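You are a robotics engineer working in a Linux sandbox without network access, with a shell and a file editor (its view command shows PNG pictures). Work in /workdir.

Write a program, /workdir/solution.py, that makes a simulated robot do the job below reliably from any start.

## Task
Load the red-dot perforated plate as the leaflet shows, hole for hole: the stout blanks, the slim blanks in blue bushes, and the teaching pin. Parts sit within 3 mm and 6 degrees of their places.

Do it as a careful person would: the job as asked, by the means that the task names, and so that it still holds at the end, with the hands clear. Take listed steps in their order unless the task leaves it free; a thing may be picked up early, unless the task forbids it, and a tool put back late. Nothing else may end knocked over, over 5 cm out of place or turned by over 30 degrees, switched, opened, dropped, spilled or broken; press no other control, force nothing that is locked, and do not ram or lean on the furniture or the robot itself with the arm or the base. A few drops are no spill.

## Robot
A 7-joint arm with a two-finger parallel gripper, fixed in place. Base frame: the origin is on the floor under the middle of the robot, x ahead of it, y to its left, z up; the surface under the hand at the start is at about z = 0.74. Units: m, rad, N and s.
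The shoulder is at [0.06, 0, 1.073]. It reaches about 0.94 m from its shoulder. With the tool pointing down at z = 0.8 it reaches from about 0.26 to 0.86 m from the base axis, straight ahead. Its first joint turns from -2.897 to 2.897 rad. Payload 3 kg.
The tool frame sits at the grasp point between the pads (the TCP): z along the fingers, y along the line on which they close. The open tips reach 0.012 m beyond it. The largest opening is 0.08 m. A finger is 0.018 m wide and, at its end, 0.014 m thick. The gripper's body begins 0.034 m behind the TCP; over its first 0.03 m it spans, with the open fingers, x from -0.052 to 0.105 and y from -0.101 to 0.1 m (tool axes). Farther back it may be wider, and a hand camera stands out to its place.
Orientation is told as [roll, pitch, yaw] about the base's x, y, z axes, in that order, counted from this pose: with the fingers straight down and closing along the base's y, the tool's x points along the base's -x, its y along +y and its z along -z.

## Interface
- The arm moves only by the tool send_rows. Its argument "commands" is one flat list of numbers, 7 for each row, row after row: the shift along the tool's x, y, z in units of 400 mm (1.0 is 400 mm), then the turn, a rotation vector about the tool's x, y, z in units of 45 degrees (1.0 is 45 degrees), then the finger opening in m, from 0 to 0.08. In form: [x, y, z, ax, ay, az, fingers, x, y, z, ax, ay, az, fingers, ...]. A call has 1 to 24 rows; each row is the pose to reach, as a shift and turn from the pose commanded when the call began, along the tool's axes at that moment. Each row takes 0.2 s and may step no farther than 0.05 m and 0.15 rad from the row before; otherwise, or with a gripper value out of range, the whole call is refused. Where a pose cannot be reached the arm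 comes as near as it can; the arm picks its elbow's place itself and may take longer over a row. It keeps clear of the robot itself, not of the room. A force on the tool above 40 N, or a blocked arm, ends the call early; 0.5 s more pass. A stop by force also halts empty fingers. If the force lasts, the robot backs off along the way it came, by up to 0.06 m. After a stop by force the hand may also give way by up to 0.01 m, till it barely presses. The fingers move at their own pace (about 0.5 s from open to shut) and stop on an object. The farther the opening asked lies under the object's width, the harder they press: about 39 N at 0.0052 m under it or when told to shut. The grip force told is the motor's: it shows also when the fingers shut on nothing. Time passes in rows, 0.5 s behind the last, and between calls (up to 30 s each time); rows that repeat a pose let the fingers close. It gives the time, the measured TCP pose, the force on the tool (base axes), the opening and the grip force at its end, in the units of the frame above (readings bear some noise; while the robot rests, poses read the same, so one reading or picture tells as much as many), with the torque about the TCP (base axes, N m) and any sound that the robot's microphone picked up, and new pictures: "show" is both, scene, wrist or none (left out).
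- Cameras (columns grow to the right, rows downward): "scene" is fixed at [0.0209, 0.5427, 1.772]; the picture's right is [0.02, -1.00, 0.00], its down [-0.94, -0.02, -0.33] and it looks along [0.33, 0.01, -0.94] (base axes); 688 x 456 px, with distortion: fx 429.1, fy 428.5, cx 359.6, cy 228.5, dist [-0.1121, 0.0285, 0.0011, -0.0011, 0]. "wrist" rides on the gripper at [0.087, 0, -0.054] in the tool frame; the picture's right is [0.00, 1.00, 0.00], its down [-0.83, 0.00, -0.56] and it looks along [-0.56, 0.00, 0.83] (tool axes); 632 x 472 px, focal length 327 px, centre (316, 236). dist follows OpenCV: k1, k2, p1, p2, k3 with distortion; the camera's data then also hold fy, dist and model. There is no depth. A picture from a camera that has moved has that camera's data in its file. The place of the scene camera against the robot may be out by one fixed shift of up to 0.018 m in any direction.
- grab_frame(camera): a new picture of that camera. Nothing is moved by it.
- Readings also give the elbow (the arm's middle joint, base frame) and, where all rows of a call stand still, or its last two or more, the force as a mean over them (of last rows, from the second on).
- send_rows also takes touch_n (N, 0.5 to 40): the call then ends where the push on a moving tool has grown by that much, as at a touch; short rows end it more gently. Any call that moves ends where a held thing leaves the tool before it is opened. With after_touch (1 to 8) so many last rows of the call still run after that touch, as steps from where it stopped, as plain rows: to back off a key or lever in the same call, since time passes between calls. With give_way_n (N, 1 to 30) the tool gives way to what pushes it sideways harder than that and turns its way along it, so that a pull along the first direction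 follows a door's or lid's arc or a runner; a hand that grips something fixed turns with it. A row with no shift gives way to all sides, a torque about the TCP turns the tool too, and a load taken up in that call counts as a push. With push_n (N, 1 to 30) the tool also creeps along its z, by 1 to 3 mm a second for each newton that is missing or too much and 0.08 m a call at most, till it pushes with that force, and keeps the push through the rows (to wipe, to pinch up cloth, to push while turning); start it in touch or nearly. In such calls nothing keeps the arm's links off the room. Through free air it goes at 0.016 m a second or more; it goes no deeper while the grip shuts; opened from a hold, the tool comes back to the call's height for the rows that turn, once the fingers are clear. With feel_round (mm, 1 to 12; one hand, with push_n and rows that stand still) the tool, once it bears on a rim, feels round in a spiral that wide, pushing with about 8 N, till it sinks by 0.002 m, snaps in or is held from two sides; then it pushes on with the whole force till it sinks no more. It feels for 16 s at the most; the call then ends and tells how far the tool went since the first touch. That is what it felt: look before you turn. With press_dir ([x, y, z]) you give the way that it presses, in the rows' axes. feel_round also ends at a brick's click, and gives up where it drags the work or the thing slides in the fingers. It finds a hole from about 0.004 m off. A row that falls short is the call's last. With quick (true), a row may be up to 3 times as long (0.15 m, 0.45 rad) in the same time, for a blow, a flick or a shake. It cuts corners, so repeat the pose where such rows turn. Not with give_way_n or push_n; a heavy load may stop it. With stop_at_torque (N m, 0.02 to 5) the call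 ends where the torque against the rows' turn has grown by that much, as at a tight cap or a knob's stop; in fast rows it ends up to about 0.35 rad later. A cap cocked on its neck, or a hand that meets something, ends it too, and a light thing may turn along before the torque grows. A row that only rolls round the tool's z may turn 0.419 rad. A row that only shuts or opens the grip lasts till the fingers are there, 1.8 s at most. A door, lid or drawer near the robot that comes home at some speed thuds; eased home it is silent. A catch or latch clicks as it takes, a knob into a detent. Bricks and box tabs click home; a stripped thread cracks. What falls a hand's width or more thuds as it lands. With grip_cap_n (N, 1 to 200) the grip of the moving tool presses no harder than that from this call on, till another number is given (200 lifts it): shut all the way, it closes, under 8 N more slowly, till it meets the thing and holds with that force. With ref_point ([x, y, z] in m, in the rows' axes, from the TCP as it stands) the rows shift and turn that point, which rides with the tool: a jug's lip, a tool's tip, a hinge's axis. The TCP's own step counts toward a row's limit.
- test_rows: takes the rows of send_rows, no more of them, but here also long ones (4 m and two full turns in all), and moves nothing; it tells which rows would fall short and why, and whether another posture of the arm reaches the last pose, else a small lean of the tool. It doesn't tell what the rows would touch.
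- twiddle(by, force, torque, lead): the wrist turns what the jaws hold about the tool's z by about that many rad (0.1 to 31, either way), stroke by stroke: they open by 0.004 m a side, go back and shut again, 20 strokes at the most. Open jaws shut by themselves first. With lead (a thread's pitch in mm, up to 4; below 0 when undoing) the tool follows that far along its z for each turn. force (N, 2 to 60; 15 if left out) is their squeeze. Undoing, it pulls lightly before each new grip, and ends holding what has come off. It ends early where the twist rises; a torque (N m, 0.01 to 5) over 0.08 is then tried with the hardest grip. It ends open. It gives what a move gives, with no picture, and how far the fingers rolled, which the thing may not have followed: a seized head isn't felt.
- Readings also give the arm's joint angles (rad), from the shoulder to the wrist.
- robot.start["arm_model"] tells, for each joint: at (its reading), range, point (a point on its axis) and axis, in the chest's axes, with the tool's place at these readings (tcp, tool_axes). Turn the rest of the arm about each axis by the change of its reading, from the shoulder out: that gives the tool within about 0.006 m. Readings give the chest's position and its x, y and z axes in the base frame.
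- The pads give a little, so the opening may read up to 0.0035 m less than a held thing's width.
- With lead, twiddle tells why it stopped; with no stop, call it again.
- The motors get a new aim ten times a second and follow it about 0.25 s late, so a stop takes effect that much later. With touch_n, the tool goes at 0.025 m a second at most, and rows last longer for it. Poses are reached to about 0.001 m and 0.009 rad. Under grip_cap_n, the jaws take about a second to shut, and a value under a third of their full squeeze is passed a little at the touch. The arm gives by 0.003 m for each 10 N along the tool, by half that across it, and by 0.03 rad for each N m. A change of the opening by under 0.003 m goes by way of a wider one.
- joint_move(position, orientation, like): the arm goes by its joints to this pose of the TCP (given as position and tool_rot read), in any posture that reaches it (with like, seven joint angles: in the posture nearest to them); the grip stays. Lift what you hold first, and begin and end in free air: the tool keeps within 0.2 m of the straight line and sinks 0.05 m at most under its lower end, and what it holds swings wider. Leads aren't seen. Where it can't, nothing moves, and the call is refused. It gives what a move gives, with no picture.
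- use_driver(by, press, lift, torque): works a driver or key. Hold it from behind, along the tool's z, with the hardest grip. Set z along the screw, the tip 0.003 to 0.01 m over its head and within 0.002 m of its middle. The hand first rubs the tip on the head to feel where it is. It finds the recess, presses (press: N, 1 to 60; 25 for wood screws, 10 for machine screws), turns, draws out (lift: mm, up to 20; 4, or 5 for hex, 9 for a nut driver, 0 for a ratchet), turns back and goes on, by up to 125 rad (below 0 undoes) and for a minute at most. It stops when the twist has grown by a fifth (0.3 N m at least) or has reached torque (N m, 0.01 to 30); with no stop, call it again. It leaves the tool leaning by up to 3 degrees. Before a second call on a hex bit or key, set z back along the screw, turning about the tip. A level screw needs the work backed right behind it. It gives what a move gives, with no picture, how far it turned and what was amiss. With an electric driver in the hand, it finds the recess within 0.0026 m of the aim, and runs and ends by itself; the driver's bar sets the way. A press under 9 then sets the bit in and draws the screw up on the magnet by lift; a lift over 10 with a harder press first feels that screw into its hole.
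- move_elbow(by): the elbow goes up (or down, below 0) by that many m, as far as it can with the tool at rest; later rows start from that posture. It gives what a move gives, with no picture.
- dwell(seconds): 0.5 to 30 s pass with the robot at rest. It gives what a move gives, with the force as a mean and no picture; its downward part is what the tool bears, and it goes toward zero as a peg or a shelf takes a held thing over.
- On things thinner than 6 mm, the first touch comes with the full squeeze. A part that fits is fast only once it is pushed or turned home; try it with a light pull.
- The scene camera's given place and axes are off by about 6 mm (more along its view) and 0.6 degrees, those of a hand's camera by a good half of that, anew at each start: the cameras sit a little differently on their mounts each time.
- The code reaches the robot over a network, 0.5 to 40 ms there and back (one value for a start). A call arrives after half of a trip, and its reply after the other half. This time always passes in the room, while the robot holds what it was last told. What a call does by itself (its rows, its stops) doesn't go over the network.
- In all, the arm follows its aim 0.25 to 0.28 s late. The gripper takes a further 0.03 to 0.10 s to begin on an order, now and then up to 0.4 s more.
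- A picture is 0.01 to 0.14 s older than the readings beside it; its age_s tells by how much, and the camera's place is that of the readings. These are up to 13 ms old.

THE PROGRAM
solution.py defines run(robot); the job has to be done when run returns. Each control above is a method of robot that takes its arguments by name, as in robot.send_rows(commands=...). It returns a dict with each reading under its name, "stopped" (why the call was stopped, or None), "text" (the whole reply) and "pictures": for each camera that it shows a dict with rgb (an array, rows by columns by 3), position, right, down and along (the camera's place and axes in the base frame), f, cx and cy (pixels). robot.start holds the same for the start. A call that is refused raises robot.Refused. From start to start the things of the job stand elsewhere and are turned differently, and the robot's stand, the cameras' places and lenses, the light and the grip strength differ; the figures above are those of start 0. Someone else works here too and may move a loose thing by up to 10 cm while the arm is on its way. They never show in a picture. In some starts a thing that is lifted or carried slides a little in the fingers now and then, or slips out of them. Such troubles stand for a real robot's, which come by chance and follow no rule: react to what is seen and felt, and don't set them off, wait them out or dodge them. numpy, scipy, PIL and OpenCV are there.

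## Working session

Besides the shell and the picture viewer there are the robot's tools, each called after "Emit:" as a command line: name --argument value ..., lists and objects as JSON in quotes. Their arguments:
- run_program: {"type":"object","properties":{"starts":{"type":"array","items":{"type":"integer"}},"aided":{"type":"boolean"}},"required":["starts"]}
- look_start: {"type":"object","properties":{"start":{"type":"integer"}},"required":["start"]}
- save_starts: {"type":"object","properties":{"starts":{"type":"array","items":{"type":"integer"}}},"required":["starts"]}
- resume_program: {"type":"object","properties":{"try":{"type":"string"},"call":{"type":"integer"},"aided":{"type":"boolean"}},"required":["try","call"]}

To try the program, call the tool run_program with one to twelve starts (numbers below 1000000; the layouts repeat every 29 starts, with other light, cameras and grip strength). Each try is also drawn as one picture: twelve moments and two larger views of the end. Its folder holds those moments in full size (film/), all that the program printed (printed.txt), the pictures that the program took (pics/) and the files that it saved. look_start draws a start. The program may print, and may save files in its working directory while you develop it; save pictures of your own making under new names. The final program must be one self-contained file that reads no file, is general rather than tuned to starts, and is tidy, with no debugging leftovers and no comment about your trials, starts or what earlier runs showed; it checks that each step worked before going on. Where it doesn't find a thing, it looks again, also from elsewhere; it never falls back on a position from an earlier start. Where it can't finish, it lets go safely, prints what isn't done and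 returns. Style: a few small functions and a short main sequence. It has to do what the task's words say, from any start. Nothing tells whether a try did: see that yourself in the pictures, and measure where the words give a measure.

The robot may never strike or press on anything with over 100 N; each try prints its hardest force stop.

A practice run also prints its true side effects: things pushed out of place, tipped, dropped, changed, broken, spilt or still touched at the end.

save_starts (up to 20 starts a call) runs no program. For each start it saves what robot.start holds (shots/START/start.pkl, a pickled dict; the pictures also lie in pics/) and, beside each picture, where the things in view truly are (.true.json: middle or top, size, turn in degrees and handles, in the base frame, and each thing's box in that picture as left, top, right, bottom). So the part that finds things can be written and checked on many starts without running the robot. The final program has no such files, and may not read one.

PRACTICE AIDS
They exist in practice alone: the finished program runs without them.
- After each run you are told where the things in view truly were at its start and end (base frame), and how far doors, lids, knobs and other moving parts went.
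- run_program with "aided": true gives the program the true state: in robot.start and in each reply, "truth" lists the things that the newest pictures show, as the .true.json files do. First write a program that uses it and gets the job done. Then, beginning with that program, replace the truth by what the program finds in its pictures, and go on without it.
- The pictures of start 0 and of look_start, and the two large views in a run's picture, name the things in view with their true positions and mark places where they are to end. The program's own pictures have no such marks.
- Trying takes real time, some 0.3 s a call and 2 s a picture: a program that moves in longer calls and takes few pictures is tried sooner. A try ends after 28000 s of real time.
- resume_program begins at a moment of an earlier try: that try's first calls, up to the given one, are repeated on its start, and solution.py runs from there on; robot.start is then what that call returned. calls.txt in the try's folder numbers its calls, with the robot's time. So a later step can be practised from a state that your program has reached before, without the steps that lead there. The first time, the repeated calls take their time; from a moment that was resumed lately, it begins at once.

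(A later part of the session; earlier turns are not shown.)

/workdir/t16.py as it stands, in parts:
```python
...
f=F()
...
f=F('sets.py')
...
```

View /workdir/tmp/a.png

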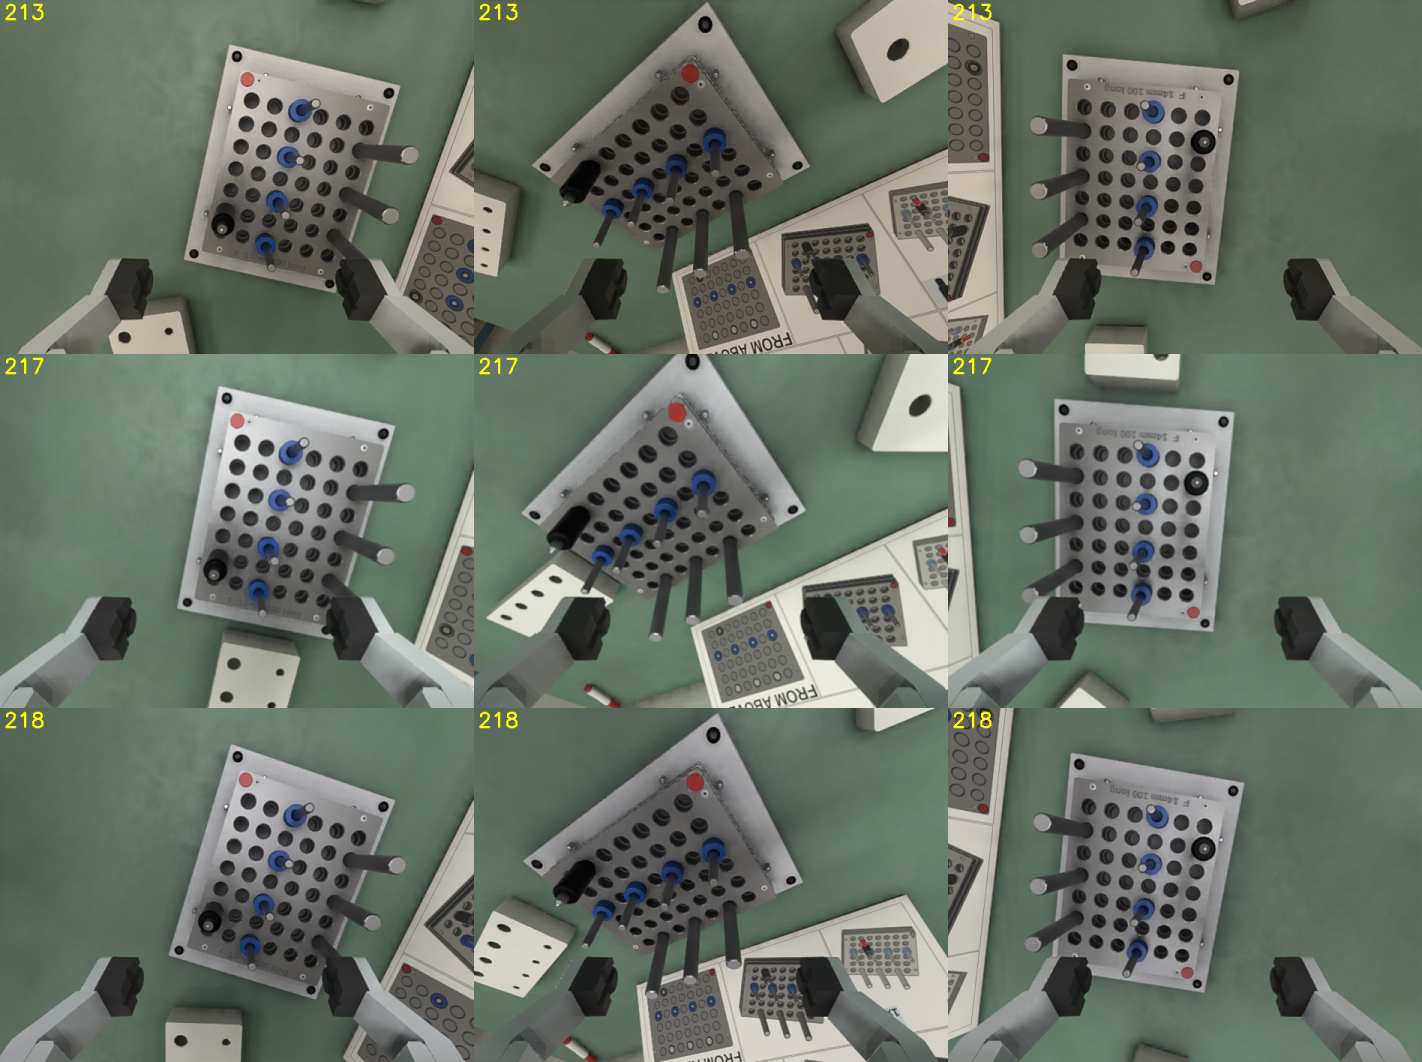

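```bash
cd /workdir && cmp solution.py tmp/main_v7b.py && cmp solution.py runs/046_start231/solution.py && cmp solution.py runs/044_start203/solution.py && echo "same file in all final tries"; ls runs/046_start229; head -3 runs/046_start229/calls.txt; python - <<'EOF'
import glob,cv2,json,numpy as np
F=sorted(glob.glob('runs/045_start216/film/*.png')); print([f.split('/')[-1] for f in F])
ims=[cv2.resize(cv2.imread(f),(459,304),interpolation=cv2.INTER_AREA) for f in F[:12]]
cv2.imwrite('tmp/b.png',np.vstack([np.hstack(ims[i:i+3]) for i in range(0,12,3)]))
EOF
```

```text
same file in all final tries
calls.txt
film
film.png
pics
printed.txt
solution.py
1 1.9 s send_rows
2 2.0 s grab_frame
3 5.7 s send_rows
['00_0s.png', '01_26s.png', '02_61s.png', '03_96s.png', '04_123s.png', '05_159s.png', '06_204s.png', '07_259s.png', '08_326s.png', '09_427s.png', '10_525s.png', '11_632s.png']
```

View /workdir/runs/046_start229/film.png

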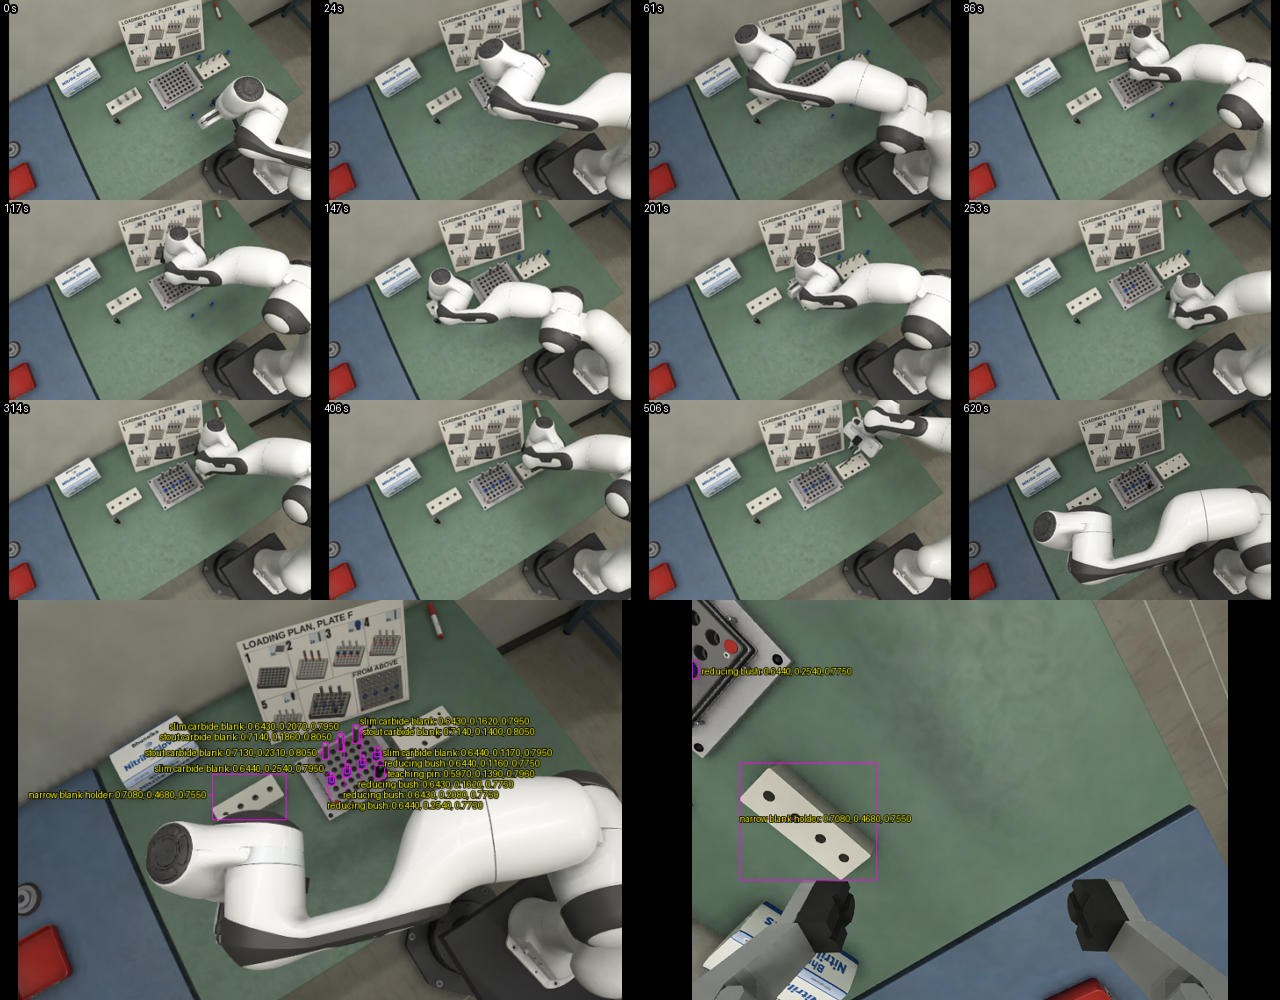

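View /workdir/tmp/b.png

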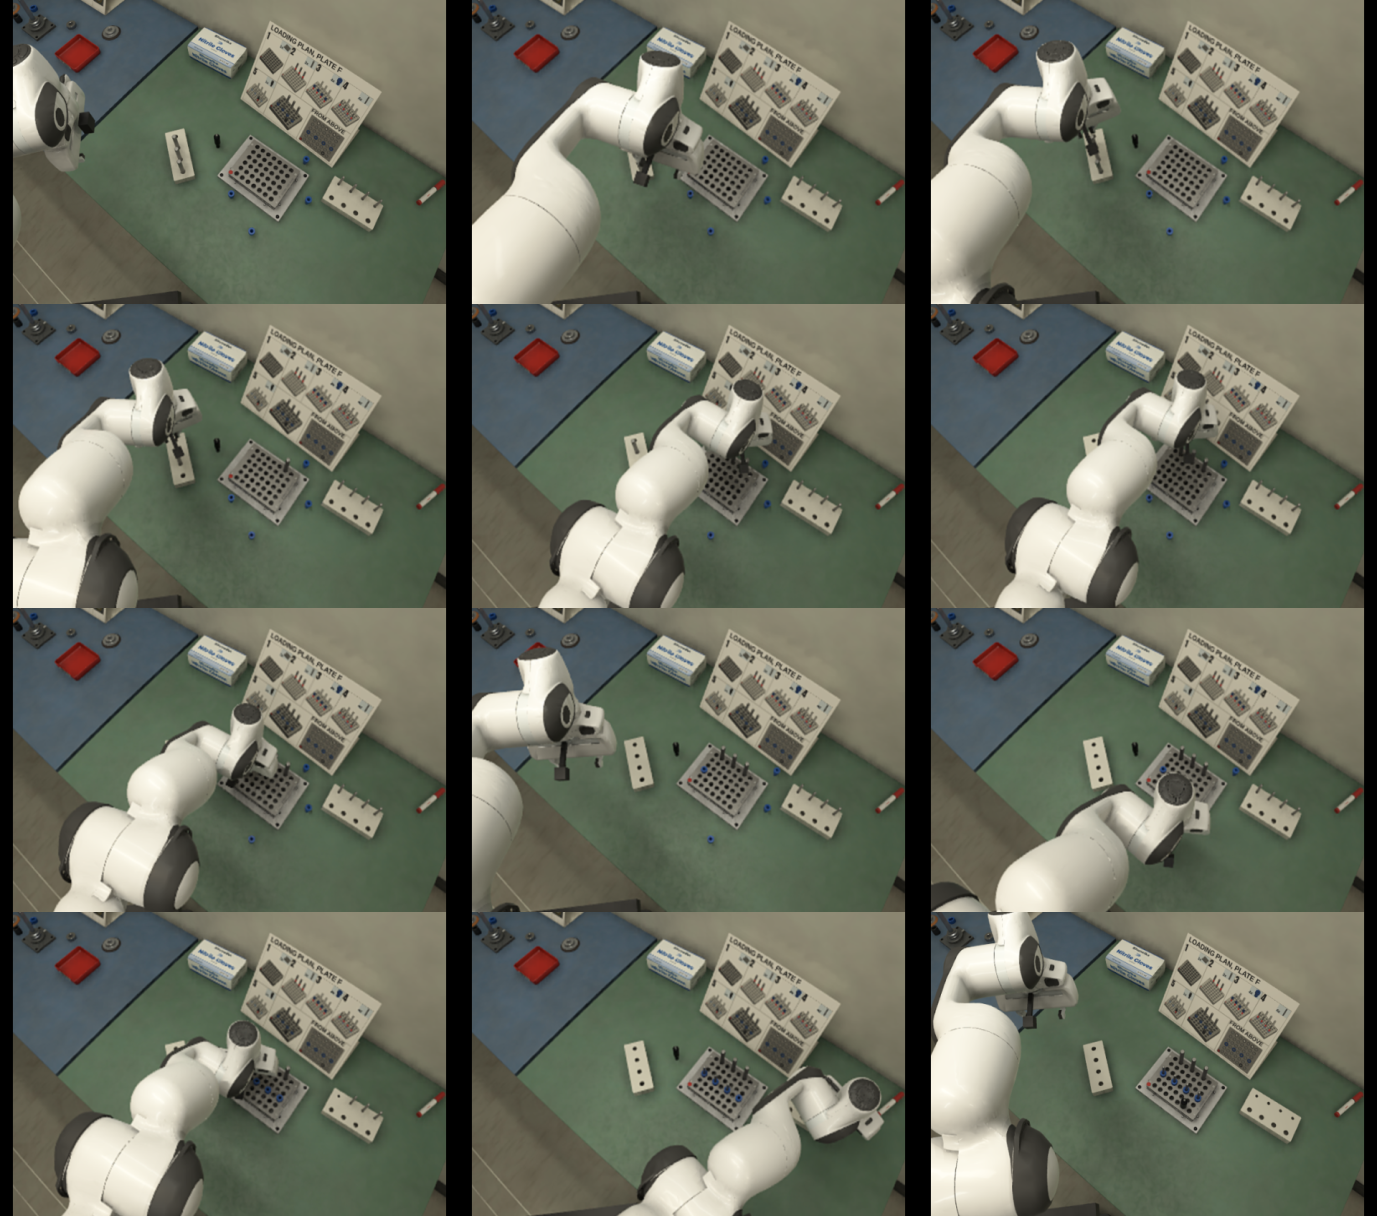

